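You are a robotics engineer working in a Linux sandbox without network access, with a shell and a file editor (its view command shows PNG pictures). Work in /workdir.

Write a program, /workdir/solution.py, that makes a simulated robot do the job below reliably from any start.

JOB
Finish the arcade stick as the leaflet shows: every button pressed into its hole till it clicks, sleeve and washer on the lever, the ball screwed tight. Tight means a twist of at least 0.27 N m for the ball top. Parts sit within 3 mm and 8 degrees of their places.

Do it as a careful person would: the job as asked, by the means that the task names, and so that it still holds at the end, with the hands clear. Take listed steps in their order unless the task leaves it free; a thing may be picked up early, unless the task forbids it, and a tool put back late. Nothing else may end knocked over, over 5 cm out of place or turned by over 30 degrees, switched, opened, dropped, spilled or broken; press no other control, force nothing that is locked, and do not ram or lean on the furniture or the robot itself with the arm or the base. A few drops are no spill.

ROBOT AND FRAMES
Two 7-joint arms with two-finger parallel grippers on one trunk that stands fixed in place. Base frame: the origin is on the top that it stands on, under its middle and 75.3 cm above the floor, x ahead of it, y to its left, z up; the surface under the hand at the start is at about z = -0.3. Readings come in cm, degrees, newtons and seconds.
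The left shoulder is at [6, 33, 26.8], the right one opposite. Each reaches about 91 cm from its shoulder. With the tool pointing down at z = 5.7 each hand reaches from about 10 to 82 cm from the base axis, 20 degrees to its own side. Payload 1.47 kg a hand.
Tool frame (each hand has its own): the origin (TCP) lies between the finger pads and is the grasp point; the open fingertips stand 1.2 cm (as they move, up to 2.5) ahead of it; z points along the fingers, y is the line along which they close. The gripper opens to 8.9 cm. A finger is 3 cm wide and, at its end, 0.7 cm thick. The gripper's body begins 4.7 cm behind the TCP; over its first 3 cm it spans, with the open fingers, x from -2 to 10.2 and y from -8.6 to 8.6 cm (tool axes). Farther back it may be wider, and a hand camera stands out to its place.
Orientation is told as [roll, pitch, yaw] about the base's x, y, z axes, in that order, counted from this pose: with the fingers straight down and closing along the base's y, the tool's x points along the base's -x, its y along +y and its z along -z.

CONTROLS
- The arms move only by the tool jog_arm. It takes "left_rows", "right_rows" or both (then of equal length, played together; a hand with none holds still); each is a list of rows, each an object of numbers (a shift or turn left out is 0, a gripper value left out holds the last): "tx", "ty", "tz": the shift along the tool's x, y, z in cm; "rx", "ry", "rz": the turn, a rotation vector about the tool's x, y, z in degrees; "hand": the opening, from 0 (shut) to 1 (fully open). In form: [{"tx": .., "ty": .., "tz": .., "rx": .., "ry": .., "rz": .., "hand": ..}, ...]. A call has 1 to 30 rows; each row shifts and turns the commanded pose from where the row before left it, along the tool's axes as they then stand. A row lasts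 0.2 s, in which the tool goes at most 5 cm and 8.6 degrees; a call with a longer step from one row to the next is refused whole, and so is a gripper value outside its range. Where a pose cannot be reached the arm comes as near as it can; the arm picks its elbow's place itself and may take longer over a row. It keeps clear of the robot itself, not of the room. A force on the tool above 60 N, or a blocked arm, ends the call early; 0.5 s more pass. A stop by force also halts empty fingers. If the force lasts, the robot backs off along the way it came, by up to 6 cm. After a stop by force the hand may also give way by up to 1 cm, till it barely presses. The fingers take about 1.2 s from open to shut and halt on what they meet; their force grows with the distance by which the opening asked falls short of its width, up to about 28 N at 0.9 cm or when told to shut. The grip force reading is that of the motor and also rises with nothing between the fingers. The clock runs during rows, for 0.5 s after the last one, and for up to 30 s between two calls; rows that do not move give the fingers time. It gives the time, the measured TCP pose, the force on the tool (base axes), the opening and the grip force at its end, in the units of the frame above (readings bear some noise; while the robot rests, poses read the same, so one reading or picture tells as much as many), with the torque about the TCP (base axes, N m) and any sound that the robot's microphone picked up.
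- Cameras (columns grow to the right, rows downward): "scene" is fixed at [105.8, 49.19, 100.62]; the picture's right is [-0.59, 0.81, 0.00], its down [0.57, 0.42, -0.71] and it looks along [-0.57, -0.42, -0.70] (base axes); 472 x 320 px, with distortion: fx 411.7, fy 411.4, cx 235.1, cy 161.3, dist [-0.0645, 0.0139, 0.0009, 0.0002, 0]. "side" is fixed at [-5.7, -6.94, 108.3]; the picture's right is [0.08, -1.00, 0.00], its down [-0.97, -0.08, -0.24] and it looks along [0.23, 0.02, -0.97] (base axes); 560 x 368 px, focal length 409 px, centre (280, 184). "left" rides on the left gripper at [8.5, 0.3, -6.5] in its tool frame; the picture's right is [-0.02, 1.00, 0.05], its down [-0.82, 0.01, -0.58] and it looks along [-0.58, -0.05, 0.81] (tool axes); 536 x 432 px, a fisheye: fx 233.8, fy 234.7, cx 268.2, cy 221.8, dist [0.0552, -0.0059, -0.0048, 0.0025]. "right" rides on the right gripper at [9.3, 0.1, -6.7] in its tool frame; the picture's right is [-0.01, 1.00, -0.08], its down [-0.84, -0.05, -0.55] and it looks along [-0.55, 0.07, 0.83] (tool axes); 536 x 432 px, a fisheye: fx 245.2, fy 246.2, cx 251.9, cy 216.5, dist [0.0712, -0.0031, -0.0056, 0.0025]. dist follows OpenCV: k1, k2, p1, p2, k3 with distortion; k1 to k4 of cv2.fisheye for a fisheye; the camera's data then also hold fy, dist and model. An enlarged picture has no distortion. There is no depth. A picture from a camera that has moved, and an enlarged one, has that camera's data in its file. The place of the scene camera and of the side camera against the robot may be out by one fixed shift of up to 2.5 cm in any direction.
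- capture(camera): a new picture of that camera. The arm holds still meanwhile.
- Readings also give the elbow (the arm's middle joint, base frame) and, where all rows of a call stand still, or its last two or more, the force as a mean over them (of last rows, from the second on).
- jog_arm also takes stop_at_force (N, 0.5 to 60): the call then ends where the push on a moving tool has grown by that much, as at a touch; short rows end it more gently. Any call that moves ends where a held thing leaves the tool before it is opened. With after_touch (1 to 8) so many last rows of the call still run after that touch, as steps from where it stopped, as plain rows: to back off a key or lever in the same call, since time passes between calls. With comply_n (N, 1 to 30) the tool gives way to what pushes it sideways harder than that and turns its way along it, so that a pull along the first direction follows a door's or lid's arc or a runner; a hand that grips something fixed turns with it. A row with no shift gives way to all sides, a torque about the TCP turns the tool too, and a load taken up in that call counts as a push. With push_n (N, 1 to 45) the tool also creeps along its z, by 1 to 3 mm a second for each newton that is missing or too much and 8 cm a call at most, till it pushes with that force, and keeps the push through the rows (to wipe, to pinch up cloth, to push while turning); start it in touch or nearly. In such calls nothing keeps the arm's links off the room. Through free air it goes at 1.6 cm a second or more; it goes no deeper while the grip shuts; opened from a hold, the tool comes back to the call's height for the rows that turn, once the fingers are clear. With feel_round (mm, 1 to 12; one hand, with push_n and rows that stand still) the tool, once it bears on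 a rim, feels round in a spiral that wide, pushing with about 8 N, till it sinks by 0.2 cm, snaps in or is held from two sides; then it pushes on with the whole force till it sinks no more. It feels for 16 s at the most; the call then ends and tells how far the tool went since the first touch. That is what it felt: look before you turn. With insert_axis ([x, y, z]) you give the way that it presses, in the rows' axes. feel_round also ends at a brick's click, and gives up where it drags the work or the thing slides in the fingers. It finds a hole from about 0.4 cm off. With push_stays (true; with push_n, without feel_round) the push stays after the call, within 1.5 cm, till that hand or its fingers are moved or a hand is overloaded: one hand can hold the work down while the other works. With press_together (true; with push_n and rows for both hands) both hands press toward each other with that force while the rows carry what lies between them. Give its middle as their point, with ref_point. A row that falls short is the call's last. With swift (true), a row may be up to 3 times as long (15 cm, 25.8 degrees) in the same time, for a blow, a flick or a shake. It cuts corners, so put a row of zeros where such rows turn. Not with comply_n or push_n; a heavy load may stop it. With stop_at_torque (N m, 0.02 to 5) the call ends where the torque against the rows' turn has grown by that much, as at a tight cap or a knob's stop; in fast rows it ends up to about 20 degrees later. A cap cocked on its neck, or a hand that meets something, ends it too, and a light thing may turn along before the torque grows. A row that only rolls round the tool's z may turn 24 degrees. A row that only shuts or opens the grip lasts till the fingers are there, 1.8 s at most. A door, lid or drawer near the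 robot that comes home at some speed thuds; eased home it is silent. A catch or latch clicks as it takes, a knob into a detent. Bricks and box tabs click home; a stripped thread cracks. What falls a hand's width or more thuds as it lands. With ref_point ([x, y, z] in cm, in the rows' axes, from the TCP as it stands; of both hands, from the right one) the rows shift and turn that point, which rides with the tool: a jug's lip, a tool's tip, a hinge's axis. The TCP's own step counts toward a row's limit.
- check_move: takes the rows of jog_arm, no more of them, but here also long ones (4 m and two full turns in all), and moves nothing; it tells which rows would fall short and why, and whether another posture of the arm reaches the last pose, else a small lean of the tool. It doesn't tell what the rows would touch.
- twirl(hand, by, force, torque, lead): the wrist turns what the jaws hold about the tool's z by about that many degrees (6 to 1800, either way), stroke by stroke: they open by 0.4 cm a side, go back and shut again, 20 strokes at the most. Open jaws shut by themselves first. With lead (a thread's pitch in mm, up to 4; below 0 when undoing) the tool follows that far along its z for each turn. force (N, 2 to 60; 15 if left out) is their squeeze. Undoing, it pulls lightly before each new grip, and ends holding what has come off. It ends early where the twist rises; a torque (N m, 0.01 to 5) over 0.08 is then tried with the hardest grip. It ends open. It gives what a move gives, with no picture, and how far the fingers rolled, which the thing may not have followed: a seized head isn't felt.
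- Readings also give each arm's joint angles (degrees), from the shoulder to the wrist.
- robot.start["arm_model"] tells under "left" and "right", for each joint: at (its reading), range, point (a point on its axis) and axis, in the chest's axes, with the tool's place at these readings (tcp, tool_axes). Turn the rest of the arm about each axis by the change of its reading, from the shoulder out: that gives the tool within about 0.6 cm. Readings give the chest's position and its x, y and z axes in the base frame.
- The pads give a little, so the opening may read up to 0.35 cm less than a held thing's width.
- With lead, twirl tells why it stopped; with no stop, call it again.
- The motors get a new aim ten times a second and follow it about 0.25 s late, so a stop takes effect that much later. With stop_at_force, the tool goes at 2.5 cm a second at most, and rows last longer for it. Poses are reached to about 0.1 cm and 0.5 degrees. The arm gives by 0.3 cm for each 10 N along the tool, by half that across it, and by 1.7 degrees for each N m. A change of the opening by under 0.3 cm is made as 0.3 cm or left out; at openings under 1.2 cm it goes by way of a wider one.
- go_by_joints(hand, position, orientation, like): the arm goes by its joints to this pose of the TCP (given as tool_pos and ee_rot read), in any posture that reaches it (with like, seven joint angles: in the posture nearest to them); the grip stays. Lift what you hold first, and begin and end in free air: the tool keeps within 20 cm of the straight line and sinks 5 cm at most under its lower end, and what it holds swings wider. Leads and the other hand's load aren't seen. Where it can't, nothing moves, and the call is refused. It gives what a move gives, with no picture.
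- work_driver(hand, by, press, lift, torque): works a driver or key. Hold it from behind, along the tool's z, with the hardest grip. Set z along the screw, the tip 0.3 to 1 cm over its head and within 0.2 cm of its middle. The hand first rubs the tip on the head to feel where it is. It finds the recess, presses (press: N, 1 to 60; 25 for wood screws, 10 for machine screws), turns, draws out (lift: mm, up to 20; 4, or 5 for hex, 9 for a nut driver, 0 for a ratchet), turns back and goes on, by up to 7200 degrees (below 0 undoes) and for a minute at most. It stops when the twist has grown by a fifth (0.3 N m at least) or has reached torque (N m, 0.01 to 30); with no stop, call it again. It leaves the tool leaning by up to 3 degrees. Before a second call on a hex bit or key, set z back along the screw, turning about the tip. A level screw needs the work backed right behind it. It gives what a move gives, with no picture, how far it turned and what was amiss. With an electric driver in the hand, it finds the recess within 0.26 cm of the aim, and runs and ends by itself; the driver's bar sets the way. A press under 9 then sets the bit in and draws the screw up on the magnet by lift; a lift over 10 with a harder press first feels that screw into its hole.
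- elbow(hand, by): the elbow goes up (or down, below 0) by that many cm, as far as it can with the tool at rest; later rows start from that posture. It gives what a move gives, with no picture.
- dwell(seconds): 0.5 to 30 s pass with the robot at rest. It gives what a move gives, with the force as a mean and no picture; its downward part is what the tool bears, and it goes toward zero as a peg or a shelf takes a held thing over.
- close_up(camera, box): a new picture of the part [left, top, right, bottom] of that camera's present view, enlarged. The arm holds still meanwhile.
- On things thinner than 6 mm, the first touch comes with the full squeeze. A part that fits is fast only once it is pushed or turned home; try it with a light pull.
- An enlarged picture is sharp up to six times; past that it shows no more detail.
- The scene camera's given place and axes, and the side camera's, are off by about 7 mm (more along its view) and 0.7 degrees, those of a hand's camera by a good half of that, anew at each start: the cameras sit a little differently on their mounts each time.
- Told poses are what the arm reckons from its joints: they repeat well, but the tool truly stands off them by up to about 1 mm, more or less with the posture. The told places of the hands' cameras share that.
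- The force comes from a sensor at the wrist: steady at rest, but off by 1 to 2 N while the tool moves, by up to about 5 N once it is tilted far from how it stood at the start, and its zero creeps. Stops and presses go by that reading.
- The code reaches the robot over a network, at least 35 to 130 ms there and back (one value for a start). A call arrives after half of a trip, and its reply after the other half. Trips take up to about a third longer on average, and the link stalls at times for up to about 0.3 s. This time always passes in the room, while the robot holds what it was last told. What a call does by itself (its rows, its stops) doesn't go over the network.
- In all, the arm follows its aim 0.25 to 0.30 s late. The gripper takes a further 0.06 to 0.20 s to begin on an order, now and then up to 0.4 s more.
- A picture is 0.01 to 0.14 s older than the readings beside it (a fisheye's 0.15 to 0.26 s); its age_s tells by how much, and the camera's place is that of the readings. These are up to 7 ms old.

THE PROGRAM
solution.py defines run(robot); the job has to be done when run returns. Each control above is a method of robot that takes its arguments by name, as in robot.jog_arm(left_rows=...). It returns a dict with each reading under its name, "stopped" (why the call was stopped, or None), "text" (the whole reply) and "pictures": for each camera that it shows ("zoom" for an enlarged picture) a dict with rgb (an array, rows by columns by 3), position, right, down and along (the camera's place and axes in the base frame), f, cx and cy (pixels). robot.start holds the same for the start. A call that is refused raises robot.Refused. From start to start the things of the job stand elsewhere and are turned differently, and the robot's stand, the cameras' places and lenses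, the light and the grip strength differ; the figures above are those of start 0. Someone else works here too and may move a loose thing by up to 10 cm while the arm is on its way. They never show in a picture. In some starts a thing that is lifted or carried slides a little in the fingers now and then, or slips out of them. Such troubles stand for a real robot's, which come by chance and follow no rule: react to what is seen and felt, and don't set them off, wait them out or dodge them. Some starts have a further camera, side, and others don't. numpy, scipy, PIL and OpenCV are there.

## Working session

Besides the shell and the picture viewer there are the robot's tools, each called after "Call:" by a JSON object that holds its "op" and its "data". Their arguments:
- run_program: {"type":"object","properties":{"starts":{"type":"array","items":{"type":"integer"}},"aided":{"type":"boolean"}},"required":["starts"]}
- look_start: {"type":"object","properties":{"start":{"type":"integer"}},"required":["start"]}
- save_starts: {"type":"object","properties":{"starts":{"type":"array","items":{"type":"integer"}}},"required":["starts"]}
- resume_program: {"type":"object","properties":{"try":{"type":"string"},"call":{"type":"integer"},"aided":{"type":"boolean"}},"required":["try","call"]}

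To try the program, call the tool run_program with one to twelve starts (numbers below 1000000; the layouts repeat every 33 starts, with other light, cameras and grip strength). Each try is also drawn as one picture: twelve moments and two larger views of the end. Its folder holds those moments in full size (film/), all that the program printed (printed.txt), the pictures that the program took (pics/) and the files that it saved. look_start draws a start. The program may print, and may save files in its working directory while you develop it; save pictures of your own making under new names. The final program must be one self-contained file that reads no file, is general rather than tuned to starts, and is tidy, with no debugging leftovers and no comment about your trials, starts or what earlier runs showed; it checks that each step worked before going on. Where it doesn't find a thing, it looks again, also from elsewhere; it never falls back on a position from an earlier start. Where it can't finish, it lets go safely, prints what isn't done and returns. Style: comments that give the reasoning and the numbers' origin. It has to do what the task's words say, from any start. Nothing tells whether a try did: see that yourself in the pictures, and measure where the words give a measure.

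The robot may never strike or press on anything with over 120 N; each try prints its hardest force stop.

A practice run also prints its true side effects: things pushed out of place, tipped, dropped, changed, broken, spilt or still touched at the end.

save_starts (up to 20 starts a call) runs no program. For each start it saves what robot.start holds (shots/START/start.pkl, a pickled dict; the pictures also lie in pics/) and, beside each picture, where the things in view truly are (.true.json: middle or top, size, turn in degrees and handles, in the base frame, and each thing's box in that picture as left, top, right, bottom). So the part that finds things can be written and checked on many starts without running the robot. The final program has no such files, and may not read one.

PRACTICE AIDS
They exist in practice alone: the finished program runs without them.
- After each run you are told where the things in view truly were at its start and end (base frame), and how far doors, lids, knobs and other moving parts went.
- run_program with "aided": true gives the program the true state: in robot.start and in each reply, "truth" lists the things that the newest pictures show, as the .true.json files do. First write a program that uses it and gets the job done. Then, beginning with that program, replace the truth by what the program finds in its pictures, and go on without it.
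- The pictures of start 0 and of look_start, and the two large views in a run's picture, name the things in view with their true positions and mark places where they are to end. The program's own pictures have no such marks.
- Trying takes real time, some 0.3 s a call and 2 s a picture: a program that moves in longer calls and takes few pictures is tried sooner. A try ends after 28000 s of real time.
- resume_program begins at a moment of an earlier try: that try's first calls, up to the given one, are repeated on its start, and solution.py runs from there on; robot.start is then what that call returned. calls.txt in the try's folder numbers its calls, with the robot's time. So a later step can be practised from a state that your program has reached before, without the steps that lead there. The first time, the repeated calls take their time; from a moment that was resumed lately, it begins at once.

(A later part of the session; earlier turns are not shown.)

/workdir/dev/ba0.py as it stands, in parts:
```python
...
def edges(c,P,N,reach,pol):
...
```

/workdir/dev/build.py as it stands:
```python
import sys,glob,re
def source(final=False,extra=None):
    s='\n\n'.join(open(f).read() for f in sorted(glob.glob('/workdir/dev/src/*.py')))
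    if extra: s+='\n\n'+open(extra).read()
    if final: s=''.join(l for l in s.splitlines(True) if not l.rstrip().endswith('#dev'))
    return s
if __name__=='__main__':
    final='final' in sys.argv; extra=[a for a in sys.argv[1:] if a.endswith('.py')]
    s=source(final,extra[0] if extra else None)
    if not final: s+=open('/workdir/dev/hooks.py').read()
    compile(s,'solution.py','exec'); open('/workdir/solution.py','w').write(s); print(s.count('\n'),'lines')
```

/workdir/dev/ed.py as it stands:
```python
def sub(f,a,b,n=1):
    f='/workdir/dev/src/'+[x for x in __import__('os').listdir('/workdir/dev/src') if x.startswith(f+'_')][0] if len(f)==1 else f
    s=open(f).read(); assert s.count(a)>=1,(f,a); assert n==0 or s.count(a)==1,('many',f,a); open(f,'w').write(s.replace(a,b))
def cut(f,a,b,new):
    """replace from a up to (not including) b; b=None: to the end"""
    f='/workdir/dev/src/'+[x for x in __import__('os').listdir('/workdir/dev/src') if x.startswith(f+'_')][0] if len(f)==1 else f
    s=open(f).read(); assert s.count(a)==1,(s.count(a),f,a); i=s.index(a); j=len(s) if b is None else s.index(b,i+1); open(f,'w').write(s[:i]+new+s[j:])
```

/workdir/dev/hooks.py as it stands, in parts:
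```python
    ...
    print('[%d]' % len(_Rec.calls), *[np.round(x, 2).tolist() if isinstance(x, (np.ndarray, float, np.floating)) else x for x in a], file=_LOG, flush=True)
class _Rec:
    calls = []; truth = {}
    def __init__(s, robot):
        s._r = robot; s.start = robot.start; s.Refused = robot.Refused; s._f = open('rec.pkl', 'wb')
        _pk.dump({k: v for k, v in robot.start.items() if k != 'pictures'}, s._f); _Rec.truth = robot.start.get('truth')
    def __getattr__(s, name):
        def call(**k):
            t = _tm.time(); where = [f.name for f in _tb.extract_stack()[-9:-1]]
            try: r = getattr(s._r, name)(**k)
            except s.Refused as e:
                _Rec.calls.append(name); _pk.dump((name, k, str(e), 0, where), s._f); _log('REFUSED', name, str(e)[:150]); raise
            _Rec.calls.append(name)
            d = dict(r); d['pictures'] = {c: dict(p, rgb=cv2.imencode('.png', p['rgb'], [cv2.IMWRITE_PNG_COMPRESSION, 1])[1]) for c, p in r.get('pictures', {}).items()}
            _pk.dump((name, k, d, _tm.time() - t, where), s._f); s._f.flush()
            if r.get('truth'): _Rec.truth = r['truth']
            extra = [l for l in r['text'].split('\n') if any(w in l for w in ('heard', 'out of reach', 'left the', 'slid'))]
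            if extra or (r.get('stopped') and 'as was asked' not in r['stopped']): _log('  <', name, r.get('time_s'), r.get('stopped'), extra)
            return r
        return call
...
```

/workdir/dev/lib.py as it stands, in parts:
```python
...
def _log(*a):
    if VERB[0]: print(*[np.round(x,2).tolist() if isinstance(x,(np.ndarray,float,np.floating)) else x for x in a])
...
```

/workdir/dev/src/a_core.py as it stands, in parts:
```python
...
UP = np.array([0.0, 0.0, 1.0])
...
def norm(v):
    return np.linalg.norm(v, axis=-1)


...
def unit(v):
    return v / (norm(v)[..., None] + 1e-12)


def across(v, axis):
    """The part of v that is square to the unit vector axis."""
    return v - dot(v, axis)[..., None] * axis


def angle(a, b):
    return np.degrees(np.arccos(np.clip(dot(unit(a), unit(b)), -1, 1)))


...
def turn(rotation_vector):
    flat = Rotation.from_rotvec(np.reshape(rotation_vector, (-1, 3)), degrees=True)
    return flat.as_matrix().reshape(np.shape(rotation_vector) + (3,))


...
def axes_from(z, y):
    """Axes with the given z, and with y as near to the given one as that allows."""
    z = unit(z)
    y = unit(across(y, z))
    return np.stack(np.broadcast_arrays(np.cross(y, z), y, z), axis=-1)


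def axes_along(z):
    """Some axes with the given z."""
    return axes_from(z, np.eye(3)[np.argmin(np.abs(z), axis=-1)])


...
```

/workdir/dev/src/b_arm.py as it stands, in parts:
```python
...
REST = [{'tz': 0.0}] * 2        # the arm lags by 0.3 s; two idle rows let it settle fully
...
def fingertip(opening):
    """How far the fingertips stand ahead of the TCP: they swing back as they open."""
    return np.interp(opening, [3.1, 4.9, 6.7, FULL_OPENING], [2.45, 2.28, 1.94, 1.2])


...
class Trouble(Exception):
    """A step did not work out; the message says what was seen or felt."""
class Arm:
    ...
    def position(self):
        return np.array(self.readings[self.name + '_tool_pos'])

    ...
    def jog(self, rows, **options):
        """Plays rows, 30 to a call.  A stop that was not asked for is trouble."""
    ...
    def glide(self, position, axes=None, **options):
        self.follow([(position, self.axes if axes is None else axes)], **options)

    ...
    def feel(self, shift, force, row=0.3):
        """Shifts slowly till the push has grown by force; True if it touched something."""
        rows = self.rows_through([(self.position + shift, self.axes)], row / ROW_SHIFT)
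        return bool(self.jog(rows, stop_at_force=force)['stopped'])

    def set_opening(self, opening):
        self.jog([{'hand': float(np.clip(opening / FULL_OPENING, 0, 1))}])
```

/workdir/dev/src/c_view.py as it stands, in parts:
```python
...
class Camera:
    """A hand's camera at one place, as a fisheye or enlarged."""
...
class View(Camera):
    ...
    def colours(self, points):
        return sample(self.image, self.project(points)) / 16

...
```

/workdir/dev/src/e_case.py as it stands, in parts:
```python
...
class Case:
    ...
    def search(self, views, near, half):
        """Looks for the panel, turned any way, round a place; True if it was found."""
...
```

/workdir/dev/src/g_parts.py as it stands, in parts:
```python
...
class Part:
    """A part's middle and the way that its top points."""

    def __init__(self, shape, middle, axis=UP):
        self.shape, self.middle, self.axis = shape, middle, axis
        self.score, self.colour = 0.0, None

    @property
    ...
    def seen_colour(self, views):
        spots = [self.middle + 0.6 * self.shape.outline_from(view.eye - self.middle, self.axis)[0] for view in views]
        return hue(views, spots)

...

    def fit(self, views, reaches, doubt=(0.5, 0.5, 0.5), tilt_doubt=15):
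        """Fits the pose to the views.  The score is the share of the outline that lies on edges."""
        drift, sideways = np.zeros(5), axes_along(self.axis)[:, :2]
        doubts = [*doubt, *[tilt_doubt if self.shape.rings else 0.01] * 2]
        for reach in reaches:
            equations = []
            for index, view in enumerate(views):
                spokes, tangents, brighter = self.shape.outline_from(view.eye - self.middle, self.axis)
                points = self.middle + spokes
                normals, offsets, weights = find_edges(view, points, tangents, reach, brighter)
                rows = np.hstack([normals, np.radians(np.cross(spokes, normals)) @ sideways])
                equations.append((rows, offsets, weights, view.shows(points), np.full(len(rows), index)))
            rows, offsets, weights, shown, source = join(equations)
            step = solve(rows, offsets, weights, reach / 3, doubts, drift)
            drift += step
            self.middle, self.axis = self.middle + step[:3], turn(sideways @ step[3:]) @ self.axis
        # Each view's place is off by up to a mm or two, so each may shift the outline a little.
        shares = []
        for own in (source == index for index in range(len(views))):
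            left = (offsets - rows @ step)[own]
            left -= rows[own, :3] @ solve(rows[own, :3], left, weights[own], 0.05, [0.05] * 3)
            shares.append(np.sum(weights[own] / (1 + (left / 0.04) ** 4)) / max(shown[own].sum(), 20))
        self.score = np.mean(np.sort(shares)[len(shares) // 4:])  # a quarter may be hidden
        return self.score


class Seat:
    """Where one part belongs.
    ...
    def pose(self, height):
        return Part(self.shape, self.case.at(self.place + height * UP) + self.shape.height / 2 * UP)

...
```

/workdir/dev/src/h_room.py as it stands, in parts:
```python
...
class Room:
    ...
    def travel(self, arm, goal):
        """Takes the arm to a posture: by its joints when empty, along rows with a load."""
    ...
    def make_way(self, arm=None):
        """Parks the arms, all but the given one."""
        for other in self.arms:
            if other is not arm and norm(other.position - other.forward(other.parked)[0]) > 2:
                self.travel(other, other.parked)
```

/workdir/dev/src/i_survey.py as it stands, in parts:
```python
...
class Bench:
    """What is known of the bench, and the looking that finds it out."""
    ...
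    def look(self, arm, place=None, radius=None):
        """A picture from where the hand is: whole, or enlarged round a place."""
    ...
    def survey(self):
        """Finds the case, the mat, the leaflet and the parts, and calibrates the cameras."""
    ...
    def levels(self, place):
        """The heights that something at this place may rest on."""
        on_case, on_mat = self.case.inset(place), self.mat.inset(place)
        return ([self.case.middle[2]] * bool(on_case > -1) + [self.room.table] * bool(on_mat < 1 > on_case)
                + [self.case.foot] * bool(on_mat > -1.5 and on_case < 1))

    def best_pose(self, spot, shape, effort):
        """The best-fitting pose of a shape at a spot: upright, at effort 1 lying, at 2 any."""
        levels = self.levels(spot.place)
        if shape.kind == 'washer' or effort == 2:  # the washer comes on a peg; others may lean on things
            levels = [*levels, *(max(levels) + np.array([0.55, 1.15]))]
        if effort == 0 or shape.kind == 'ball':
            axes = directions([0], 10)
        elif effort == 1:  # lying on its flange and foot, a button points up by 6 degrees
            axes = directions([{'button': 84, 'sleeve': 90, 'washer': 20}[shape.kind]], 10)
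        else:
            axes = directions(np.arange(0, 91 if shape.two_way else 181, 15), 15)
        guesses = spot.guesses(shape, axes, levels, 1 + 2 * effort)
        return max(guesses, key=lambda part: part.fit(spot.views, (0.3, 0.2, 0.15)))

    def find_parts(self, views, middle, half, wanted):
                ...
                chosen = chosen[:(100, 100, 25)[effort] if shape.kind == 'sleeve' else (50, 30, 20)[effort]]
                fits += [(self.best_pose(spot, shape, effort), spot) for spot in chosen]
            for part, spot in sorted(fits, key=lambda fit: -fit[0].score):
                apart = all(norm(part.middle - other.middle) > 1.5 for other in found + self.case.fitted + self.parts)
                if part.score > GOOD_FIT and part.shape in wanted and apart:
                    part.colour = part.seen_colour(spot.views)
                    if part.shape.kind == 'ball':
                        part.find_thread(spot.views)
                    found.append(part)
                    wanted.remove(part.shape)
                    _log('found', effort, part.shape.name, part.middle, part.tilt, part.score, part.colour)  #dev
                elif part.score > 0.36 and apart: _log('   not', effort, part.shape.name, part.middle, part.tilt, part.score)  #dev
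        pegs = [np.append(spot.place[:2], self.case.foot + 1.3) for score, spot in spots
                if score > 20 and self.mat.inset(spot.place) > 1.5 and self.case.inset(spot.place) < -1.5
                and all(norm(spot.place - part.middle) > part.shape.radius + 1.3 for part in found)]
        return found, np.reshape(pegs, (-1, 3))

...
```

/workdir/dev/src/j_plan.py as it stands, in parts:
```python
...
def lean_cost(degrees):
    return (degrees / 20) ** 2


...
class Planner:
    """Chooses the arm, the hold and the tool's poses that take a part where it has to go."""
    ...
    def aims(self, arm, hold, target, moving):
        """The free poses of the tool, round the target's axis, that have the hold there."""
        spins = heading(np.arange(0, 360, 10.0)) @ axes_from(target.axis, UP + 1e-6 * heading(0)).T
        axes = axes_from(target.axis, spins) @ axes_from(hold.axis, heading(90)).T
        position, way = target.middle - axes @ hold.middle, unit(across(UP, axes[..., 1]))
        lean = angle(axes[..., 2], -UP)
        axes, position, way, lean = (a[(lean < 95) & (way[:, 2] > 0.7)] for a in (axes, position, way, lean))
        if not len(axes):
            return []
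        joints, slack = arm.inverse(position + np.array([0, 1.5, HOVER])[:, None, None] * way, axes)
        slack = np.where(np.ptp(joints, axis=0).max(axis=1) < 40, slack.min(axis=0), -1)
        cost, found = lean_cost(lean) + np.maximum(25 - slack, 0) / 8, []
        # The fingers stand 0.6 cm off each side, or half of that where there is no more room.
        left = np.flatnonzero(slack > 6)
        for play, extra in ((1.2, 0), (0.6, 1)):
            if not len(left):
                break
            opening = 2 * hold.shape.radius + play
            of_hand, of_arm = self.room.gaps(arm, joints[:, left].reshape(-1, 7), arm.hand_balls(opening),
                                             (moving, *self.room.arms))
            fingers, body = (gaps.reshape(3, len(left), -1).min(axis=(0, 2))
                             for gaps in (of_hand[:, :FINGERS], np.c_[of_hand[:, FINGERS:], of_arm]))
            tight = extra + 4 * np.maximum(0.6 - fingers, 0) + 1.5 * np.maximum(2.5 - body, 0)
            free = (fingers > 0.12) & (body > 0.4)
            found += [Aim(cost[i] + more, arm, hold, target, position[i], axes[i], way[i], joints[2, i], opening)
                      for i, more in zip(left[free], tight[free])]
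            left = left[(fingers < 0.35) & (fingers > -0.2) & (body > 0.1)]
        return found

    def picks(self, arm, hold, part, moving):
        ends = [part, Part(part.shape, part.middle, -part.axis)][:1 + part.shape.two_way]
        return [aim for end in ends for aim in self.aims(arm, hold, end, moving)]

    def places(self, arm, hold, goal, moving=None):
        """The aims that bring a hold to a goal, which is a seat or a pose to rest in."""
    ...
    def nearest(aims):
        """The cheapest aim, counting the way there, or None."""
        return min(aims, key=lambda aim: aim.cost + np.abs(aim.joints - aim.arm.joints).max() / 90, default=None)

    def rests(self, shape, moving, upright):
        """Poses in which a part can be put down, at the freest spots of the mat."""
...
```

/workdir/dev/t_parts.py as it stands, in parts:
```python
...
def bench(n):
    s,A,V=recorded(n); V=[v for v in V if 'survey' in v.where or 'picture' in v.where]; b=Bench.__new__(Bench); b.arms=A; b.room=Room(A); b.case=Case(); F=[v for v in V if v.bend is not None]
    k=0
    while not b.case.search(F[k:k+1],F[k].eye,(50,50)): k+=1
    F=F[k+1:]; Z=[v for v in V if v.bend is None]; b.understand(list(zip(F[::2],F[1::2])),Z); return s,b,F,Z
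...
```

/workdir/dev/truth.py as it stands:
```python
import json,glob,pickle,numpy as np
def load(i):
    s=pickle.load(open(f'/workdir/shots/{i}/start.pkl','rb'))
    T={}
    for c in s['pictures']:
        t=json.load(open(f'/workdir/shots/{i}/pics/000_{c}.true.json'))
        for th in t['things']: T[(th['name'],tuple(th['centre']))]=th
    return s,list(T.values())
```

```bash
cd /workdir/dev && python3 - <<'E'
from ed import *
sub('j','    return (degrees / 20) ** 2','    return degrees / 12 + (degrees / 27) ** 2')
sub('j','1.5 * np.maximum(2.5 - body, 0)','2 * np.maximum(2 - body, 0)')
sub('j','4 * np.maximum(0.6 - fingers, 0)','5 * np.maximum(0.5 - fingers, 0)')
sub('g','''    def fit(self, views, reaches, doubt=(0.5, 0.5, 0.5), tilt_doubt=15):
        """Fits the pose to the views.  The score is the share of the outline that lies on edges."""
        drift, sideways = np.zeros(5), axes_along(self.axis)[:, :2]
        doubts = [*doubt, *[tilt_doubt if self.shape.rings else 0.01] * 2]
''','''    def fit(self, views, reaches, doubts=(0.5, 0.5, 0.5, 15, 15), axes=np.eye(3)):
        """Fits the pose to the views.  The score is the share of the outline that lies on edges.

        doubts tell how far it may be off along the three axes, and turned about their x and y.
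        """
        drift, sideways = np.zeros(5), axes_from(self.axis, axes[:, 1] + 1e-6)[:, :2]
        if self.shape.kind == 'ball':  # its outline hardly tells its axis
            doubts = [*doubts[:3], 0.01, 0.01]
''')
sub('g',"rows = np.hstack([normals, np.radians","rows = np.hstack([normals @ axes, np.radians")
sub('g',"self.middle, self.axis = self.middle + step[:3], turn(sideways @ step[3:]) @ self.axis","self.middle = self.middle + axes @ step[:3]\n            self.axis = turn(sideways @ step[3:]) @ self.axis")
sub('g','''    def __init__(self, shape, middle, axis=UP):
        self.shape, self.middle, self.axis = shape, middle, axis
        self.score, self.colour = 0.0, None
''','''    def __init__(self, shape, middle, axis=UP, colour=None):
        self.shape, self.middle, self.axis, self.colour = shape, middle, axis, colour
        self.score = 0.0

    def out_of(self, position, axes):
        """The part in the outer frame, if it is posed in a frame that has this pose."""
        return Part(self.shape, position + axes @ self.middle, axes @ self.axis, self.colour)

    def into(self, position, axes):
        return self.out_of(-position @ axes, axes.T)
''')
E
cat > src/k_job.py <<'E'
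# ------------------------------------------------------------------------------------ the job

SAME_HUE = 14  # degrees between two colours of the same kind; the nearest two kinds are 25 apart
NEAR_FIT = (0.4, 0.25, 0.15, 0.1)  # the reaches of a fit to a picture from close by


class Job:
    def __init__(self, robot):
        self.bench = Bench(robot)
        self.room, self.case = self.bench.room, self.bench.case
        self.planner = Planner(self.bench)

    def steps(self):
        """The leaflet's steps, each a list of seats."""
        shapes = self.bench.shapes
        rows = [[Seat(f'{row} button {i + 1}', self.case, shapes[size + ' button'], HOLES[4 * n + i],
                      self.bench.colours[4 * n + i]) for i in range(4)]
                for n, (row, size) in enumerate([('small', 'small'), ('upper', 'large'), ('lower', 'large')])]
        return rows + [[Seat(name, self.case, shapes[name], LEVER)] for name in ('sleeve', 'washer', 'ball')]

    def choose(self, seat):
        """The part for a seat, and the plan for it."""
        parts = [part for part in self.bench.parts if part.shape is seat.shape]
        if seat.colour is not None:
            _log('hues', sorted(round(float(angle(p.colour, seat.colour))) for p in parts))  #dev
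            others = self.bench.colours[HOLE_RADII == HOLE_RADII[norm(HOLES - seat.place).argmin()]]
            parts = [part for part in parts if angle(part.colour, seat.colour) < angle(part.colour, others).min() + 3]
        if not parts:
            self.bench.search(seat.shape, self.last_seen)
            return self.choose(seat)
        for part in sorted(parts, key=lambda part: -part.tilt):
            plan = self.planner.plan(part, seat, part)
            if plan:
                return part, *plan
        raise Trouble('no hand can take it')

    def hover(self, aim):
        self.room.make_way(aim.arm)
        self.room.travel(aim.arm, aim.joints)

    def pick_up(self, seat):
        """Takes up the seat's part; returns the arm, and the goal that was planned for it."""
        part, aim, goal = self.choose(seat)
        arm, shape = aim.arm, seat.shape
        _log('PICK', seat.name, arm.name, part.middle, part.tilt, 'lam', 180 - aim.hold.tilt, 'cost', aim.cost, goal is seat)  #dev
        self.last_seen = part.middle
        arm.set_opening(aim.opening)
        self.hover(aim)
        view = self.bench.look(arm, part.middle, 3)
        _was = part.middle  #dev
        self.bench.settle(part)
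        part.fit([view], NEAR_FIT, (0.5, 0.5, 0.03, 10, 10))
        _log('hover', part.score, part.middle - _was, part.tilt, 'hue', angle(part.seen_colour([view]), part.colour), _true(part))  #dev
        self.bench.settle(part)
        if part.score < GOOD_FIT:
            self.room.things.remove(part)
            raise Trouble('it is no longer where it was')
        aim = self.planner.nearest(self.planner.picks(arm, aim.hold, part, part))
        if not aim or np.abs(aim.joints - arm.joints).max() > 35:
            raise Trouble('it lies otherwise than it seemed')
        arm.glide(aim.position + HOVER * aim.way, aim.axes)
        if abs(arm.opening - aim.opening) > 0.3:
            arm.set_opening(aim.opening)
        if arm.feel(aim.position - arm.position, 5) and norm(aim.position - arm.position) > 0.3:
            arm.glide(aim.position + HOVER * aim.way)
            raise Trouble('the fingers met something on the way down to it')
        self.room.things.remove(part)
        arm.set_opening(2 * shape.radius - 1)
        hold = part.into(arm.position, arm.axes)
        if shape.two_way and hold.axis @ aim.hold.axis < 0:
            hold.axis = -hold.axis
        hold.middle[1], hold.axis = 0, unit(hold.axis * (1, 0, 1))
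        arm.hold = hold
        _log('gripped', arm.opening - 2 * shape.radius, arm.force)  #dev
        arm.glide(arm.position + HOVER * aim.way, pace=0.25)
        self.check_hold(arm)
        return arm, goal

    def check_hold(self, arm):
        """Measures how the part lies in the fingers."""
        part = arm.hold.out_of(arm.position, arm.axes)
        self.last_seen = part.middle
        if arm.opening < 2 * part.shape.radius - 0.65:
            arm.hold = None
            raise Trouble('it is not in the fingers')
        view = self.bench.look(arm, part.middle, 3)
        part.fit([view], NEAR_FIT, (0.2, 0.05, 0.1, 2, 8), arm.axes)
        hold = part.into(arm.position, arm.axes)
        _log('hold', part.score, hold.middle - arm.hold.middle, 57.3 * (hold.axis - arm.hold.axis), _true(part, arm.axes))  #dev
        if part.score > GOOD_FIT:
            arm.hold = hold

    def check_case(self, arm, seat):
        """Measures the case from close by."""
        place = seat.pose(0).foot
        view = self.bench.look(arm, place + 0.4 * across(Camera(arm).eye - place, UP), 9)
        _was = place  #dev
        score = self.case.fit([view], NEAR_FIT, (0.5, 0.5, 0.1, 2, 1e-6))
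        _log('case', score, seat.pose(0).foot - _was)  #dev
        return view

    def put_down(self, arm, rest):
        aim = self.planner.nearest(self.planner.places(arm, arm.hold, rest))
        if not aim:
            raise Trouble('there is no room to put it down')
        _log('PUT', rest.middle, rest.tilt, aim.cost)  #dev
        self.hover(aim)
        self.check_hold(arm)
        aim = self.planner.nearest(self.planner.places(arm, arm.hold, rest)) or aim
        arm.glide(aim.position + HOVER * aim.way, aim.axes)
        arm.feel(aim.position + 0.4 * aim.way - arm.position, 4)
        arm.feel(-0.6 * aim.way, 2, row=0.08)
        part = arm.hold.out_of(arm.position, arm.axes)
        _log('down', arm.position - aim.position, arm.force)  #dev
        arm.hold = None
        self.room.things.append(part)
        arm.set_opening(aim.opening)
        arm.glide(arm.position + HOVER * aim.way, pace=0.25)

    def insert(self, arm, seat):
        """Brings the held part into its seat, as far as the fingers can go."""
        for _ in range(3):
            aim = self.planner.nearest(self.planner.places(arm, arm.hold, seat))
            if not aim:
                raise Trouble('it lies badly in the fingers')
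            if _ and np.abs(aim.joints - arm.joints).max() < 25:
                break
            self.hover(aim)
            self.check_hold(arm)
            self.check_case(arm, seat)
        depth = seat.pose(seat.mouth).middle[2] - aim.target.middle[2]
        _log('INSERT', seat.name, 'cost', aim.cost, 'depth', depth, 'lean', angle(aim.axes[:, 2], -UP))  #dev
        arm.glide(aim.position + (depth + 0.5) * UP, aim.axes, pace=0.3, within=0.04)
        self.bench.look(arm, arm.hold.out_of(arm.position, arm.axes).middle, 3)  #dev
        touched = arm.feel(aim.position - arm.position, 4, row=0.15)
        _log('lowered', touched, arm.position - aim.position, arm.force)  #dev
        if arm.position[2] - aim.position[2] > 0.25:
            reply = arm.jog(REST, push_n=8, feel_round=4, insert_axis=(-UP @ arm.axes).tolist())
            _log('felt', reply['stopped'], reply['text'][-200:], arm.position - aim.position, arm.force)  #dev
        return aim

    def release(self, aim):
        arm = aim.arm
        arm.hold = None
        arm.set_opening(2 * aim.hold.shape.radius + 0.5)
        arm.glide(arm.position + HOVER * UP, pace=0.3)

    def press(self, arm, seat):
        """Presses a button home with the shut fingers."""
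        top = seat.pose(seat.home + seat.shape.height / self.case.scale).foot
        axes = axes_from(-UP, arm.axes[:, 1])
        arm.set_opening(0)
        arm.glide(top + (fingertip(0) + 1.5) * UP, axes, pace=0.5)
        for force, shift, row in ((3, 2.0, 0.2), (22, 2.0, 0.15), (10, 1.0, 0.1), (10, 1.0, 0.1)):
            arm.feel(-shift * UP, force, row)
            _log('press', arm.position - top - fingertip(0) * UP, arm.force)  #dev
            if 'snap' in arm.readings['text']:
                break
        arm.glide(top + (fingertip(0) + HOVER) * UP, pace=0.5)

    def screw(self, arm, seat):
        for _ in range(5):
            reply = arm.call('twirl', hand=arm.name, by=720, torque=0.36, lead=1.0)
            _log('twirl', reply['stopped'], reply.get('fingers rolled'), arm.hold.out_of(arm.position, arm.axes).middle - seat.pose(seat.home).middle)  #dev
            if reply['stopped']:
                break

    def install(self, seat):
        for _ in range(4):
            arm, goal = self.pick_up(seat)
            if goal is seat:
                break
            self.put_down(arm, goal)
        aim = self.insert(arm, seat)
        if seat.shape.kind == 'ball':
            self.screw(arm, seat)
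        self.release(aim)
        if seat.shape.kind == 'button':
            self.press(arm, seat)
        part = seat.pose(seat.home)
        part.fit([self.bench.look(arm, part.middle, 3)], NEAR_FIT)
        _log('SEATED', seat.name, part.score, part.middle - seat.pose(seat.home).middle, part.tilt, _true(seat.pose(seat.home)), arm.readings['time_s'])  #dev
        self.case.filled.append(seat)

    def recover(self):
        for arm in self.room.arms:
            if arm.hold:
                self.last_seen = arm.position
                if arm.opening < 2 * arm.hold.shape.radius - 0.65:
                    arm.hold = None
                else:
                    arm.jog(REST * 3)
                    self.bench.look(arm)  #dev
                    _log('recover', arm.opening - 2 * arm.hold.shape.radius)  #dev
                    if arm.opening < 2 * arm.hold.shape.radius - 0.65:
                        arm.hold = None
                    else:
                        self.put_down(arm, next(self.planner.rests(arm.hold.shape, None, True)))

    def run(self):
        self.bench.survey()
        self.last_seen = self.case.middle
        for step in self.steps():
            for seat in step:
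                for _ in range(4):
                    try:
                        self.install(seat)
                        break
                    except Trouble as trouble:
                        _log('TROUBLE', seat.name, trouble)  #dev
                        self.recover()
        self.room.make_way()


def run(robot):
    Job(robot).run()
E
python3 - <<'E'
from ed import *
sub('i','''    def best_pose(''','''    def settle(self, part):
        """Puts a part that is nearly upright, or nearly on a level, exactly so."""
        if part.shape.two_way and part.tilt > 90:
            part.axis = -part.axis
        if part.tilt < 7:
            part.axis = UP
        for level in self.levels(part.middle):
            if abs(level + part.shape.depth(part.axis) - part.middle[2]) < 0.35:
                part.middle = np.append(part.middle[:2], level + part.shape.depth(part.axis))

    def best_pose(''')
sub('i',"                    found.append(part)\n","                    self.settle(part)\n                    found.append(part)\n")
s=open('hooks.py').read()
s=s.replace('class _Rec:','''def _true(part, axes=np.eye(3)):
    T = [t for t in (_Rec.truth or []) if part.shape.name.split()[0] in t['name']]
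    if not T: return ''
    t = min(T, key=lambda t: norm(part.middle - t['centre']))
    return 'ERR %s tilt %.0f/%d' % (np.round((part.middle - t['centre']) @ axes, 2).tolist(), part.tilt, t['tilt'])
class _Rec:''')
open('hooks.py','w').write(s)
open('lib.py','a').write("def _true(*a): return ''\n")
E
python3 build.py
```

```text
1810 lines
```

Call:
{"op": "run_program", "data": {"starts": [36,39,44], "aided": true}}

```text
start 36: the program ran to its end; ended at 824 s after 518 calls; force stops 0; side effects: none; picture: runs/013_start36/film.png
truly, at the start (base frame, cm): arcade stick case middle [53.3, 5.7, 3.8], turned 94.0 degrees; shaft sleeve middle [68.1, 36.7, 1.1], turned 82.0 degrees; dust washer middle [43.2, 27.9, 1.3], turned -99.0 degrees; large red pushbutton middle [53.4, 28.2, 1.3], turned 57.0 degrees; large yellow pushbutton middle [40.0, -26.4, 0.4], turned -167.0 degrees; large green pushbutton middle [46.0, -23.2, 1.3], turned 138.0 degrees; large blue pushbutton middle [70.0, 2.9, 1.3], turned 56.0 degrees; large blue pushbutton middle [58.2, 38.9, 1.3], turned -144.0 degrees; large red pushbutton middle [68.2, 32.2, 1.3], turned -24.0 degrees; large yellow pushbutton middle [69.7, -15.8, 1.3], turned -83.0 degrees; large green pushbutton middle [51.9, -29.6, 0.4], turned -148.0 degrees; small white pushbutton middle [54.5, -11.6, 1.3], turned 97.0 degrees; small orange pushbutton middle [50.0, 24.8, 1.3], turned 145.0 degrees; small orange pushbutton middle [71.7, 17.0, 0.4], turned -138.0 degrees; small white pushbutton middle [47.2, -13.2, 1.3], turned -13.0 degrees; ball top middle [50.7, 41.7, 0.7], turned 86.0 degrees
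truly, at the end (base frame, cm): arcade stick case middle [53.4, 5.6, 3.8], turned 94.0 degrees; shaft sleeve middle [55.2, -2.1, 5.5], turned 140.0 degrees; dust washer middle [55.1, -2.0, 4.5], turned -80.0 degrees; large red pushbutton middle [56.4, 7.9, 4.0], turned 69.0 degrees; large yellow pushbutton middle [56.1, 11.5, 3.9], turned 103.0 degrees; large green pushbutton middle [52.4, 11.2, 3.9], turned 159.0 degrees; large blue pushbutton middle [57.9, 4.6, 3.9], turned 39.0 degrees; large blue pushbutton middle [52.8, 14.8, 3.9], turned 123.0 degrees; large red pushbutton middle [54.2, 4.3, 3.9], turned 66.0 degrees; large yellow pushbutton middle [52.7, 7.7, 3.9], turned -132.0 degrees; large green pushbutton middle [56.5, 15.0, 3.9], turned -169.0 degrees; small white pushbutton middle [47.7, 3.9, 3.9], turned 175.0 degrees; small orange pushbutton middle [47.5, 7.4, 3.9], turned -172.0 degrees; small orange pushbutton middle [47.3, 10.9, 3.9], turned 161.0 degrees; small white pushbutton middle [47.1, 14.4, 3.9], turned -12.0 degrees; ball top middle [55.2, -2.1, 8.3], turned -98.0 degrees

start 39: the program ran to its end; ended at 895 s after 535 calls; force stops 0; side effects: none; picture: runs/013_start39/film.png
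truly, at the start (base frame, cm): arcade stick case middle [51.9, -3.7, 4.4], turned 92.0 degrees; shaft sleeve middle [69.2, 3.4, 1.7], turned -18.0 degrees; dust washer middle [46.3, 21.9, 1.9], turned 71.0 degrees; large red pushbutton middle [62.2, -38.1, 1.0], turned -160.0 degrees; large yellow pushbutton middle [31.0, -25.9, 1.0], turned -82.0 degrees; large green pushbutton middle [72.5, -17.9, 1.0], turned 68.0 degrees; large blue pushbutton middle [62.7, 17.6, 1.9], turned -24.0 degrees; large blue pushbutton middle [40.6, -36.2, 1.0], turned -159.0 degrees; large red pushbutton middle [64.6, -11.2, 1.9], turned 164.0 degrees; large yellow pushbutton middle [66.0, -3.3, 1.9], turned 10.0 degrees; large green pushbutton middle [42.1, 15.3, 1.9], turned 76.0 degrees; small white pushbutton middle [39.3, -5.2, 1.9], turned 158.0 degrees; small orange pushbutton middle [55.3, 19.9, 1.9], turned -57.0 degrees; small orange pushbutton middle [70.0, 19.5, 1.9], turned -154.0 degrees; small white pushbutton middle [62.5, -29.7, 1.9], turned 6.0 degrees; ball top middle [48.3, -21.7, 2.2], turned -62.0 degrees
truly, at the end (base frame, cm): arcade stick case middle [50.6, -5.3, 4.4], turned 87.0 degrees; shaft sleeve middle [51.5, -13.1, 6.1], turned -43.0 degrees; dust washer middle [51.6, -13.2, 5.1], turned 86.0 degrees; large red pushbutton middle [53.8, -3.3, 4.5], turned -65.0 degrees; large yellow pushbutton middle [54.0, 0.2, 4.5], turned -47.0 degrees; large green pushbutton middle [50.3, 0.4, 4.6], turned 102.0 degrees; large blue pushbutton middle [51.0, 3.9, 4.6], turned -39.0 degrees; large blue pushbutton middle [55.0, -6.8, 4.6], turned -72.0 degrees; large red pushbutton middle [51.2, -6.7, 4.6], turned -98.0 degrees; large yellow pushbutton middle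 [50.1, -3.1, 4.6], turned -62.0 degrees; large green pushbutton middle [54.7, 3.7, 4.5], turned 102.0 degrees; small white pushbutton middle [44.8, -6.3, 4.5], turned -175.0 degrees; small orange pushbutton middle [45.2, 0.7, 4.6], turned -80.0 degrees; small orange pushbutton middle [45.0, -2.9, 4.6], turned 143.0 degrees; small white pushbutton middle [45.3, 4.2, 4.5], turned -28.0 degrees; ball top middle [51.5, -13.2, 8.8], turned 115.0 degrees

start 44: the program ran to its end; ended at 894 s after 621 calls; force stops 0; side effects: none; picture: runs/013_start44/film.png
truly, at the start (base frame, cm): arcade stick case middle [51.7, 5.0, 3.9], turned 84.0 degrees; shaft sleeve middle [56.4, 27.2, 1.3], turned -62.0 degrees; dust washer middle [45.1, 25.6, 1.4], turned 97.0 degrees; large red pushbutton middle [64.4, -21.0, 1.4], turned 28.0 degrees; large yellow pushbutton middle [40.6, 18.3, 1.4], turned 95.0 degrees; large green pushbutton middle [72.3, 13.5, 0.5], turned 168.0 degrees; large blue pushbutton middle [60.2, 23.9, 1.4], turned 168.0 degrees; large blue pushbutton middle [53.5, -28.1, 1.4], turned 125.0 degrees; large red pushbutton middle [40.0, 8.4, 1.4], turned -117.0 degrees; large yellow pushbutton middle [63.1, -11.2, 1.4], turned -113.0 degrees; large green pushbutton middle [72.3, -6.1, 0.5], turned 50.0 degrees; small white pushbutton middle [42.8, -22.9, 1.4], turned 78.0 degrees; small orange pushbutton middle [50.2, 21.6, 1.4], turned 175.0 degrees; small orange pushbutton middle [61.3, 34.6, 1.4], turned -47.0 degrees; small white pushbutton middle [38.9, -10.7, 1.4], turned 75.0 degrees; ball top middle [75.3, 21.7, 0.8], turned -151.0 degrees
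truly, at the end (base frame, cm): arcade stick case middle [51.5, 5.0, 3.9], turned 83.0 degrees; shaft sleeve middle [51.8, -2.8, 5.6], turned -24.0 degrees; dust washer middle [51.9, -2.7, 4.6], turned 114.0 degrees; large red pushbutton middle [64.4, -21.0, 1.4], turned 28.0 degrees; large yellow pushbutton middle [55.3, 10.1, 4.0], turned 111.0 degrees; large green pushbutton middle [56.3, 13.4, 4.0], turned 120.0 degrees; large blue pushbutton middle [52.7, 13.9, 4.0], turned 176.0 degrees; large blue pushbutton middle [55.7, 3.1, 4.0], turned -152.0 degrees; large red pushbutton middle [54.8, 6.6, 4.0], turned -179.0 degrees; large yellow pushbutton middle [51.2, 7.1, 4.0], turned -111.0 degrees; large green pushbutton middle [51.7, 10.5, 4.0], turned 89.0 degrees; small white pushbutton middle [51.7, -20.5, 1.4], turned 84.0 degrees; small orange pushbutton middle [46.2, 7.8, 4.0], turned 168.0 degrees; small orange pushbutton middle [46.6, 11.2, 4.0], turned -29.0 degrees; small white pushbutton middle [45.8, 4.4, 4.0], turned 11.0 degrees; ball top middle [51.8, -2.8, 8.2], turned -13.0 degrees
```

```bash
cd /workdir/runs; grep -v '   not\|found\|hues' 013_start36/log.txt | cut -c1-170 | awk 'NR<40 || /sleeve/ {p=1} NR==40 {p=0} p'; grep -n 'TROUBLE\|  <.*left the\|slid\|real\|recover' 013_start*/log.txt | cut -c1-200
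```

```text
[9] case search 0.67 [53.05, 5.99, 4.82] 93
[140] calibrated 17 0.95 [53.44, 5.7, 4.5] 1.0 [-0.03, -0.24, 0.7, -0.21, -0.2, -0.12] [0.28, 0.29, 0.21, 0.05, 0.08, -0.0]
[140] mat 0.46 [55.24, 6.0, 0.12] 94.0
[140] plan 0.55 0.41 [10.08, -10.24, -0.0] [21.63, 15.27]
[140] thread 0.0 [0.22, 0.78, 0.59]
[140] PICK small button 1 right [54.6, -11.52, 1.4] 0.0 lam 0.0 cost 2.92 True
[144] hover 0.93 [-0.08, -0.06, 0.06] 0.52 hue 1.9500000476837158 ERR [0.02, 0.02, 0.15] tilt 1/0
[147] gripped 0.01 [0.0, 0.2, 0.5]
[149] hold 0.84 [0.14, 0.02, -0.15] [3.59, 0.06, 0.1] ERR [0.08, -0.03, -0.28] tilt 4/0
[151] hold 0.83 [-0.06, 0.03, 0.02] [-3.43, -0.26, -0.1] ERR [0.07, 0.08, -0.21] tilt 3/3
[152] case 0.97 [-0.04, -0.08, 0.0]
[152] INSERT small button 1 cost 0.06 depth 0.7 lean 0.2
[157] lowered False [0.04, -0.02, -0.06] [-0.2, -0.1, 0.2]
[162] press [-0.04, -0.03, 0.11] [0.0, 0.1, 0.6]
[163]   < jog_arm 140.5 stopped in row 10 (right hand): the force on the tool changed by as much as was asked; the commanded pose now lies on the row's line, as far along
[163] press [-0.01, -0.04, -0.02] [-0.9, -0.6, 1.8]
[165] SEATED small button 1 0.69 [0.06, 0.06, 0.18] 0.75 ERR [0.06, -0.01, 0.04] tilt 0/0 142.1
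[165] PICK small button 2 left [50.09, 24.9, 1.4] 0.0 lam 0.0 cost 0.73 True
[171] hover 0.95 [0.02, -0.11, 0.07] 0.24 hue 2.6500000953674316 ERR [0.11, -0.01, 0.16] tilt 0/0
[174] gripped -0.04 [0.3, 0.1, 0.1]
[176] hold 0.92 [0.05, -0.08, -0.11] [0.18, -0.2, -0.0] ERR [0.06, -0.16, -0.21] tilt 0/0
[178] hold 0.93 [0.03, 0.03, -0.04] [1.35, 1.42, 0.02] ERR [0.11, -0.13, -0.26] tilt 2/0
[179] case 0.93 [0.07, -0.02, 0.05]
[179] INSERT small button 2 cost 1.5 depth 0.7 lean 1.67
[183] lowered False [0.02, -0.02, -0.02] [-0.1, 0.1, 0.1]
[188] press [0.02, -0.03, 0.04] [-0.2, 0.1, 0.6]
[189]   < jog_arm 179.7 stopped in row 10 (left hand): the force on the tool changed by as much as was asked; the commanded pose now lies on the row's line, as far along 
[189] press [0.09, -0.06, -0.04] [-0.1, 0.0, 0.3]
[191] SEATED small button 2 0.73 [0.06, -0.01, 0.17] 0.17 ERR [0.1, -0.09, 0.08] tilt 0/0 181.3
[191] PICK small button 3 left [71.84, 17.08, 0.44] 0.0 lam 0.0 cost 0.89 True
[195] hover 0.97 [-0.01, 0.0, 0.07] 0.49 hue 3.990000009536743 ERR [0.13, 0.08, 0.12] tilt 0/0
[198] gripped 0.01 [-0.1, -0.1, -0.2]
[200] hold 0.92 [0.02, -0.08, -0.07] [-0.04, -0.12, 0.0] ERR [0.11, -0.05, -0.22] tilt 0/0
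[202] hold 0.9 [0.0, 0.01, -0.06] [0.2, 0.42, 0.0] ERR [0.17, -0.08, -0.2] tilt 1/0
[203] case 0.95 [0.02, 0.02, -0.0]
[203] INSERT small button 3 cost 0.65 depth 0.7 lean 0.4
[206] lowered False [-0.0, -0.04, -0.0] [0.0, 0.0, 0.2]
[211] press [0.0, 0.02, 0.01] [-0.2, 0.0, 0.6]
[212]   < jog_arm 212.7 stopped in row 10 (left hand): the force on the tool changed by as much as was asked; the commanded pose now lies on the row's line, as far along 
[454] PICK sleeve left [68.23, 36.73, 1.24] 0.0 lam 0.0 cost 0.08 True
[460] hover 0.97 [0.0, 0.06, 0.1] 0.18 hue 1.2699999809265137 ERR [0.03, 0.19, 0.24] tilt 0/0
[463] gripped -0.07 [0.0, -0.3, 0.3]
[465] hold 0.62 [-0.06, -0.06, 0.06] [0.34, 0.62, 0.0] ERR [0.07, -0.03, -0.1] tilt 1/1
[467] hold 0.76 [0.0, 0.01, 0.03] [-0.42, 0.17, 0.0] ERR [0.05, -0.01, -0.08] tilt 0/1
[468] case 0.93 [0.05, 0.04, -0.04]
[468] INSERT sleeve cost 0.12 depth 3.01 lean 0.8
[471] lowered False [-0.01, -0.01, -0.05] [-0.2, -0.2, 0.1]
[474] SEATED sleeve 0.9 [0.01, 0.08, 0.08] 0.73 ERR [-0.08, 0.04, 0.18] tilt 0/0 616.8
[474] PICK washer left [43.31, 28.03, 1.47] 0.0 lam 0.0 cost 1.4 True
[478] hover 0.89 [-0.07, 0.08, -0.01] 0.31 hue 4.960000038146973 ERR [0.04, 0.21, 0.16] tilt 0/0
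[481] gripped -0.11 [-0.1, -0.5, 0.3]
[483] hold 0.9 [0.02, -0.06, 0.03] [-0.44, -0.07, 0.0] ERR [0.23, -0.02, -0.2] tilt 0/0
[485] hold 0.82 [-0.03, -0.02, 0.01] [0.31, -0.01, -0.0] ERR [0.15, -0.09, -0.2] tilt 0/0
[486] case 0.9 [0.01, 0.02, -0.02]
[486] INSERT washer cost 0.08 depth 2.31 lean 0.34
[490] lowered True [0.11, -0.04, 1.3] [0.0, -0.2, 0.9]
[491]   < jog_arm 648.6 stopped in row 2 (left hand): it sank and bears again, or is held from two sides; the commanded pose is now the measured one []
[491] felt stopped in row 2 (left hand): it sank and bears again, or is held from two sides; the commanded pose is now the measured one .02, 26.81]
chest axes: [[1.0, 0.0, 0.0], [0.0, 1.0, 0.0], [0.0, 0.0, 1.0]]
stopped in row 2 (left hand): it sank and bears again, or is held from two sides; the commanded pose is now the measured one [0.02, 0.22, -0.64] [-0.8, -0.7, 1.3]
[494] SEATED washer 0.76 [-0.14, 0.2, 0.14] 0.38 ERR [0.13, -0.03, 0.11] tilt 0/0 651.4
[494] PICK ball left [50.8, 41.77, 0.76] 0.0 lam 0.0 cost 0.93 True
[498] hover 0.96 [-0.1, -0.0, 0.01] 0.0 hue 1.7200000286102295 ERR [-0.0, 0.06, 0.07] tilt 0/0
[501] gripped -0.03 [0.1, -0.6, 0.1]
[503] hold 0.95 [-0.05, -0.05, -0.0] [0.0, 0.0, 0.0] ERR [0.08, 0.01, -0.11] tilt 1/0
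[505] hold 0.99 [0.01, -0.0, -0.07] [-0.0, -0.0, -0.0] ERR [0.04, -0.02, -0.13] tilt 1/1
[506] case 0.89 [0.0, -0.0, -0.03]
[506] INSERT ball cost 0.06 depth 0.6 lean 0.1
[509] lowered True [0.02, -0.01, 0.47] [-0.2, -0.2, -0.1]
[510] felt None e tool's z of: [340.0, -70.0]
the left tool went since the first touch: [-0.05, -0.01, -0.01]
chest position: [0.01, 0.02, 26.81]
chest axes: [[1.0, 0.0, 0.0002], [0.0, 1.0, 0.0], [-0.0002, 0.0, 1.0]] [-0.06, -0.01, -0.0] [-2.4, 2.7, 11.1]
[511] twirl None 720.0 [0.03, -0.02, 0.2]
[512] twirl None 720.0 [0.06, -0.03, 0.02]
[513]   < twirl 817.4 the twist at the wrist rose to the torque asked for []
[513] twirl the twist at the wrist rose to the torque asked for 167.0 [0.01, -0.01, 0.01]
[516] SEATED ball 0.99 [0.12, -0.02, -0.02] 0.0 ERR [0.03, 0.06, 0.08] tilt 0/0 820.4
[518] real 1002.0 cpu 35.49
013_start36/log.txt:227:[518] real 1002.0 cpu 35.49
013_start39/log.txt:240:[535] real 1135.07 cpu 31.69
013_start44/log.txt:5:[140] TROUBLE the leaflet could not be read
013_start44/log.txt:34:[282] TROUBLE small button 1 it is no longer where it was
013_start44/log.txt:82:[363] TROUBLE small button 4 no hand can take it
013_start44/log.txt:84:[363] TROUBLE small button 4 no hand can take it
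013_start44/log.txt:86:[363] TROUBLE small button 4 no hand can take it
013_start44/log.txt:88:[363] TROUBLE small button 4 no hand can take it
013_start44/log.txt:92:[370] TROUBLE upper button 1 it lies otherwise than it seemed
013_start44/log.txt:96:[373] TROUBLE upper button 1 it lies otherwise than it seemed
013_start44/log.txt:100:[376] TROUBLE upper button 1 it lies otherwise than it seemed
013_start44/log.txt:104:[379] TROUBLE upper button 1 it lies otherwise than it seemed
013_start44/log.txt:240:[621] real 1089.37 cpu 90.65
```

```bash
cd /workdir/runs; grep -v '   not\|found\|hues\|  <' 013_start44/log.txt | cut -c1-150 | sed -n '1,14p'; sed -n '89,92p' 013_start44/log.txt | cut -c1-150; echo; grep 'hues' 013_start*/log.txt | cut -d: -f2 | awk 'NR%3==0' | tr '\n' ' '; echo; grep 'press\|\] case \|lowered True\|twirl ' 013_start39/log.txt | grep -v '  <' | cut -c1-70 | paste - - | head -40; grep -c snap 013*/log.txt
```

```text
[9] case search 0.68 [52.11, 5.21, 4.82] 84
[140] calibrated 19 0.84 [51.77, 5.07, 4.49] 0.98 [0.01, 0.08, 0.41, -0.68, -0.11, -0.14] [-0.24, 0.14, 0.38, -0.05, -0.45, 0.63]
[140] mat 0.46 [53.87, 2.67, 0.2] 86.5
[140] plan 0.31 0.4 [9.84, -10.16, -0.0] [21.15, 15.64]
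[140] TROUBLE the leaflet could not be read
[145] case search 0.67 [51.82, 5.02, 4.49] 84
[276] calibrated 18 0.85 [51.8, 5.14, 4.23] 0.98 [-0.25, -0.23, 0.67, -0.47, -0.38, -0.22] [-0.13, 0.21, 0.57, -0.22, -0.3, 0.43]
[276] mat 0.42 [53.9, 2.44, -0.06] 86.0
[276] plan 0.66 0.41 [10.0, -10.24, -0.0] [21.73, 15.62]
[276] thread 0.0 [0.71, 0.31, 0.63]
[276] PICK small button 1 left [42.89, -22.8, 1.19] 0.0 lam 0.0 cost 0.0 True
[282] hover 0.15 [0.02, -0.07, -0.0] 8.37 hue 3.009999990463257 ERR [-8.79, -2.37, -0.21] tilt 8/0
[282] TROUBLE small button 1 it is no longer where it was
[282] PICK small button 1 left [39.0, -10.59, 1.19] 0.0 lam 0.0 cost 0.0 True
[363] hues [3, 5, 21, 22, 46, 47, 50, 53]
[363] PICK upper button 1 right [40.11, 8.5, 1.19] 0.0 lam 0.0 cost 0.46 True
[370] hover 0.79 [0.04, -0.26, 0.01] 0.85 hue 2.559999942779541 ERR [0.15, -0.16, -0.2] tilt 1/0
[370] TROUBLE upper button 1 it lies otherwise than it seemed

[191] hues [4, 32] [265] hues [3, 3, 24, 42, 42, 58, 60] [341] hues [11, 34, 49, 50] [429] hues [10] [186] hues [2, 27] [267] hues [2, 2, 23, 31, 32, 48, 53] [353] hues [12, 25, 42, 47] [441] hues [5] [306] hues [2, 3] [363] hues [4] [363] hues [4] [373] hues [3, 5, 21, 22, 46, 47, 50, 53] [403] hues [4, 4, 26, 37, 39, 45, 48] [481] hues [3, 5, 21, 46] 
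[9] case search 0.67 [51.89, -3.6, 4.82] 90	[150] case 0.95 [0.05, -0.15, 0.04]
[158] press [0.05, -0.08, -0.09] [0.5, 0.3, -0.1]	[159] press [-0.01, -0.08, -0.21] [-0.8, 1.1, 1.5]
[173] case 0.94 [-0.08, 0.03, -0.0]	[181] press [0.05, -0.02, -0.08] [0.5, 0.4, 0.2]
[182] press [0.07, -0.03, -0.09] [0.1, 0.7, 1.0]	[183] press [0.07, -0.03, -0.09] [-0.2, 0.6, 0.8]
[184] press [0.07, -0.03, -0.09] [0.4, 0.4, 0.5]	[198] case 0.94 [0.02, 0.03, 0.04]
[208] press [0.04, -0.03, -0.13] [0.6, 0.3, -0.3]	[209] press [0.07, -0.1, -0.12] [-0.3, 1.2, 1.3]
[210] press [0.06, -0.11, -0.12] [0.3, 0.7, 0.8]	[211] press [0.07, -0.06, -0.12] [0.1, 0.3, 0.8]
[227] case 0.92 [0.22, 0.12, -0.21]	[237] press [0.1, 0.12, 0.1] [-0.3, 0.1, 1.1]
[238] press [0.08, 0.06, -0.03] [-1.0, -0.7, 2.3]	[252] case 0.94 [-0.14, -0.14, 0.01]
[262] press [0.02, 0.0, 0.1] [0.1, 0.2, 0.8]	[263] press [0.06, 0.05, 0.09] [-0.7, -0.4, 1.7]
[264] press [0.07, 0.04, 0.09] [-0.6, -0.2, 1.4]	[265] press [0.07, 0.03, 0.09] [-0.5, -0.1, 1.3]
[279] case 0.77 [0.19, 0.15, 0.01]	[283] lowered True [0.03, -0.03, 0.61] [0.3, 0.0, 0.3]
[290] press [0.04, -0.05, 0.1] [-0.1, 0.2, 0.9]	[291] press [0.08, -0.06, 0.09] [-0.9, -0.5, 3.4]
[292] press [0.07, -0.05, 0.09] [-0.4, -0.2, 1.4]	[293] press [0.04, -0.05, 0.09] [-0.5, -0.3, 1.7]
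[307] case 0.8 [-0.17, -0.57, -0.03]	[312] lowered True [0.04, -0.05, 0.6] [-0.3, -2.2, 0.4]
[319] press [0.09, 0.04, 0.13] [-0.3, 0.1, 0.7]	[320] press [0.1, 0.05, 0.13] [-0.5, -0.1, 2.6]
[321] press [0.1, 0.04, 0.13] [-0.5, 0.0, 1.6]	[322] press [0.1, 0.03, 0.13] [-0.4, 0.0, 1.5]
[338] case 0.85 [-0.33, -0.63, 0.22]	[348] press [0.06, 0.02, -0.09] [0.9, -0.3, -0.2]
[349] press [0.03, 0.01, -0.09] [0.3, 0.2, 0.8]	[350] press [0.05, 0.0, -0.09] [0.4, 0.5, 0.8]
[351] press [0.05, 0.0, -0.09] [0.3, 0.4, 0.3]	[367] case 0.8 [0.14, -0.1, -0.22]
[377] press [0.06, -0.0, 0.12] [-0.3, 0.0, 0.7]	[378] press [0.06, 0.05, 0.1] [-0.1, -0.1, 2.6]
[379] press [0.05, 0.01, 0.1] [-0.4, -0.3, 1.7]	[380] press [0.05, -0.0, 0.1] [-0.2, -0.1, 1.8]
[394] case 0.79 [-0.01, 0.01, 0.04]	[397] case 0.78 [-0.01, -0.03, -0.02]
[400] case 0.78 [-0.01, 0.04, 0.02]	[405] lowered True [0.01, 0.01, 0.53] [-0.3, 0.0, 0.2]
[411] press [-0.07, 0.07, 0.07] [0.1, -0.1, 0.7]	[412] press [-0.09, 0.07, -0.05] [-0.3, -0.3, 1.1]
[428] case 0.76 [-0.1, 0.16, 0.2]	[438] press [-0.03, -0.04, -0.15] [0.0, 0.1, 0.4]
[439] press [-0.07, -0.01, -0.25] [-0.8, 0.8, 1.4]	[453] case 0.8 [0.01, -0.04, -0.0]
[463] press [0.02, -0.0, -0.13] [0.3, -0.1, 0.2]	[464] press [0.02, 0.03, -0.26] [-0.4, 0.2, 1.1]
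[478] case 0.8 [0.19, 0.05, 0.1]	[481] lowered True [-0.0, 0.02, 1.69] [-0.2, -0.2, -0.2]
[500] case 0.78 [-0.56, -0.18, -0.3]	[522] case 0.78 [0.11, 0.07, 0.2]
[527] lowered True [0.05, -0.02, 0.36] [0.5, -0.2, -0.9]	[529] twirl None 720.0 [-1.63, -0.54, 0.17]
[530] twirl the twist at the wrist rose to the torque asked for 551.0 	
013_start36/log.txt:11
013_start39/log.txt:5
013_start44/log.txt:10
```

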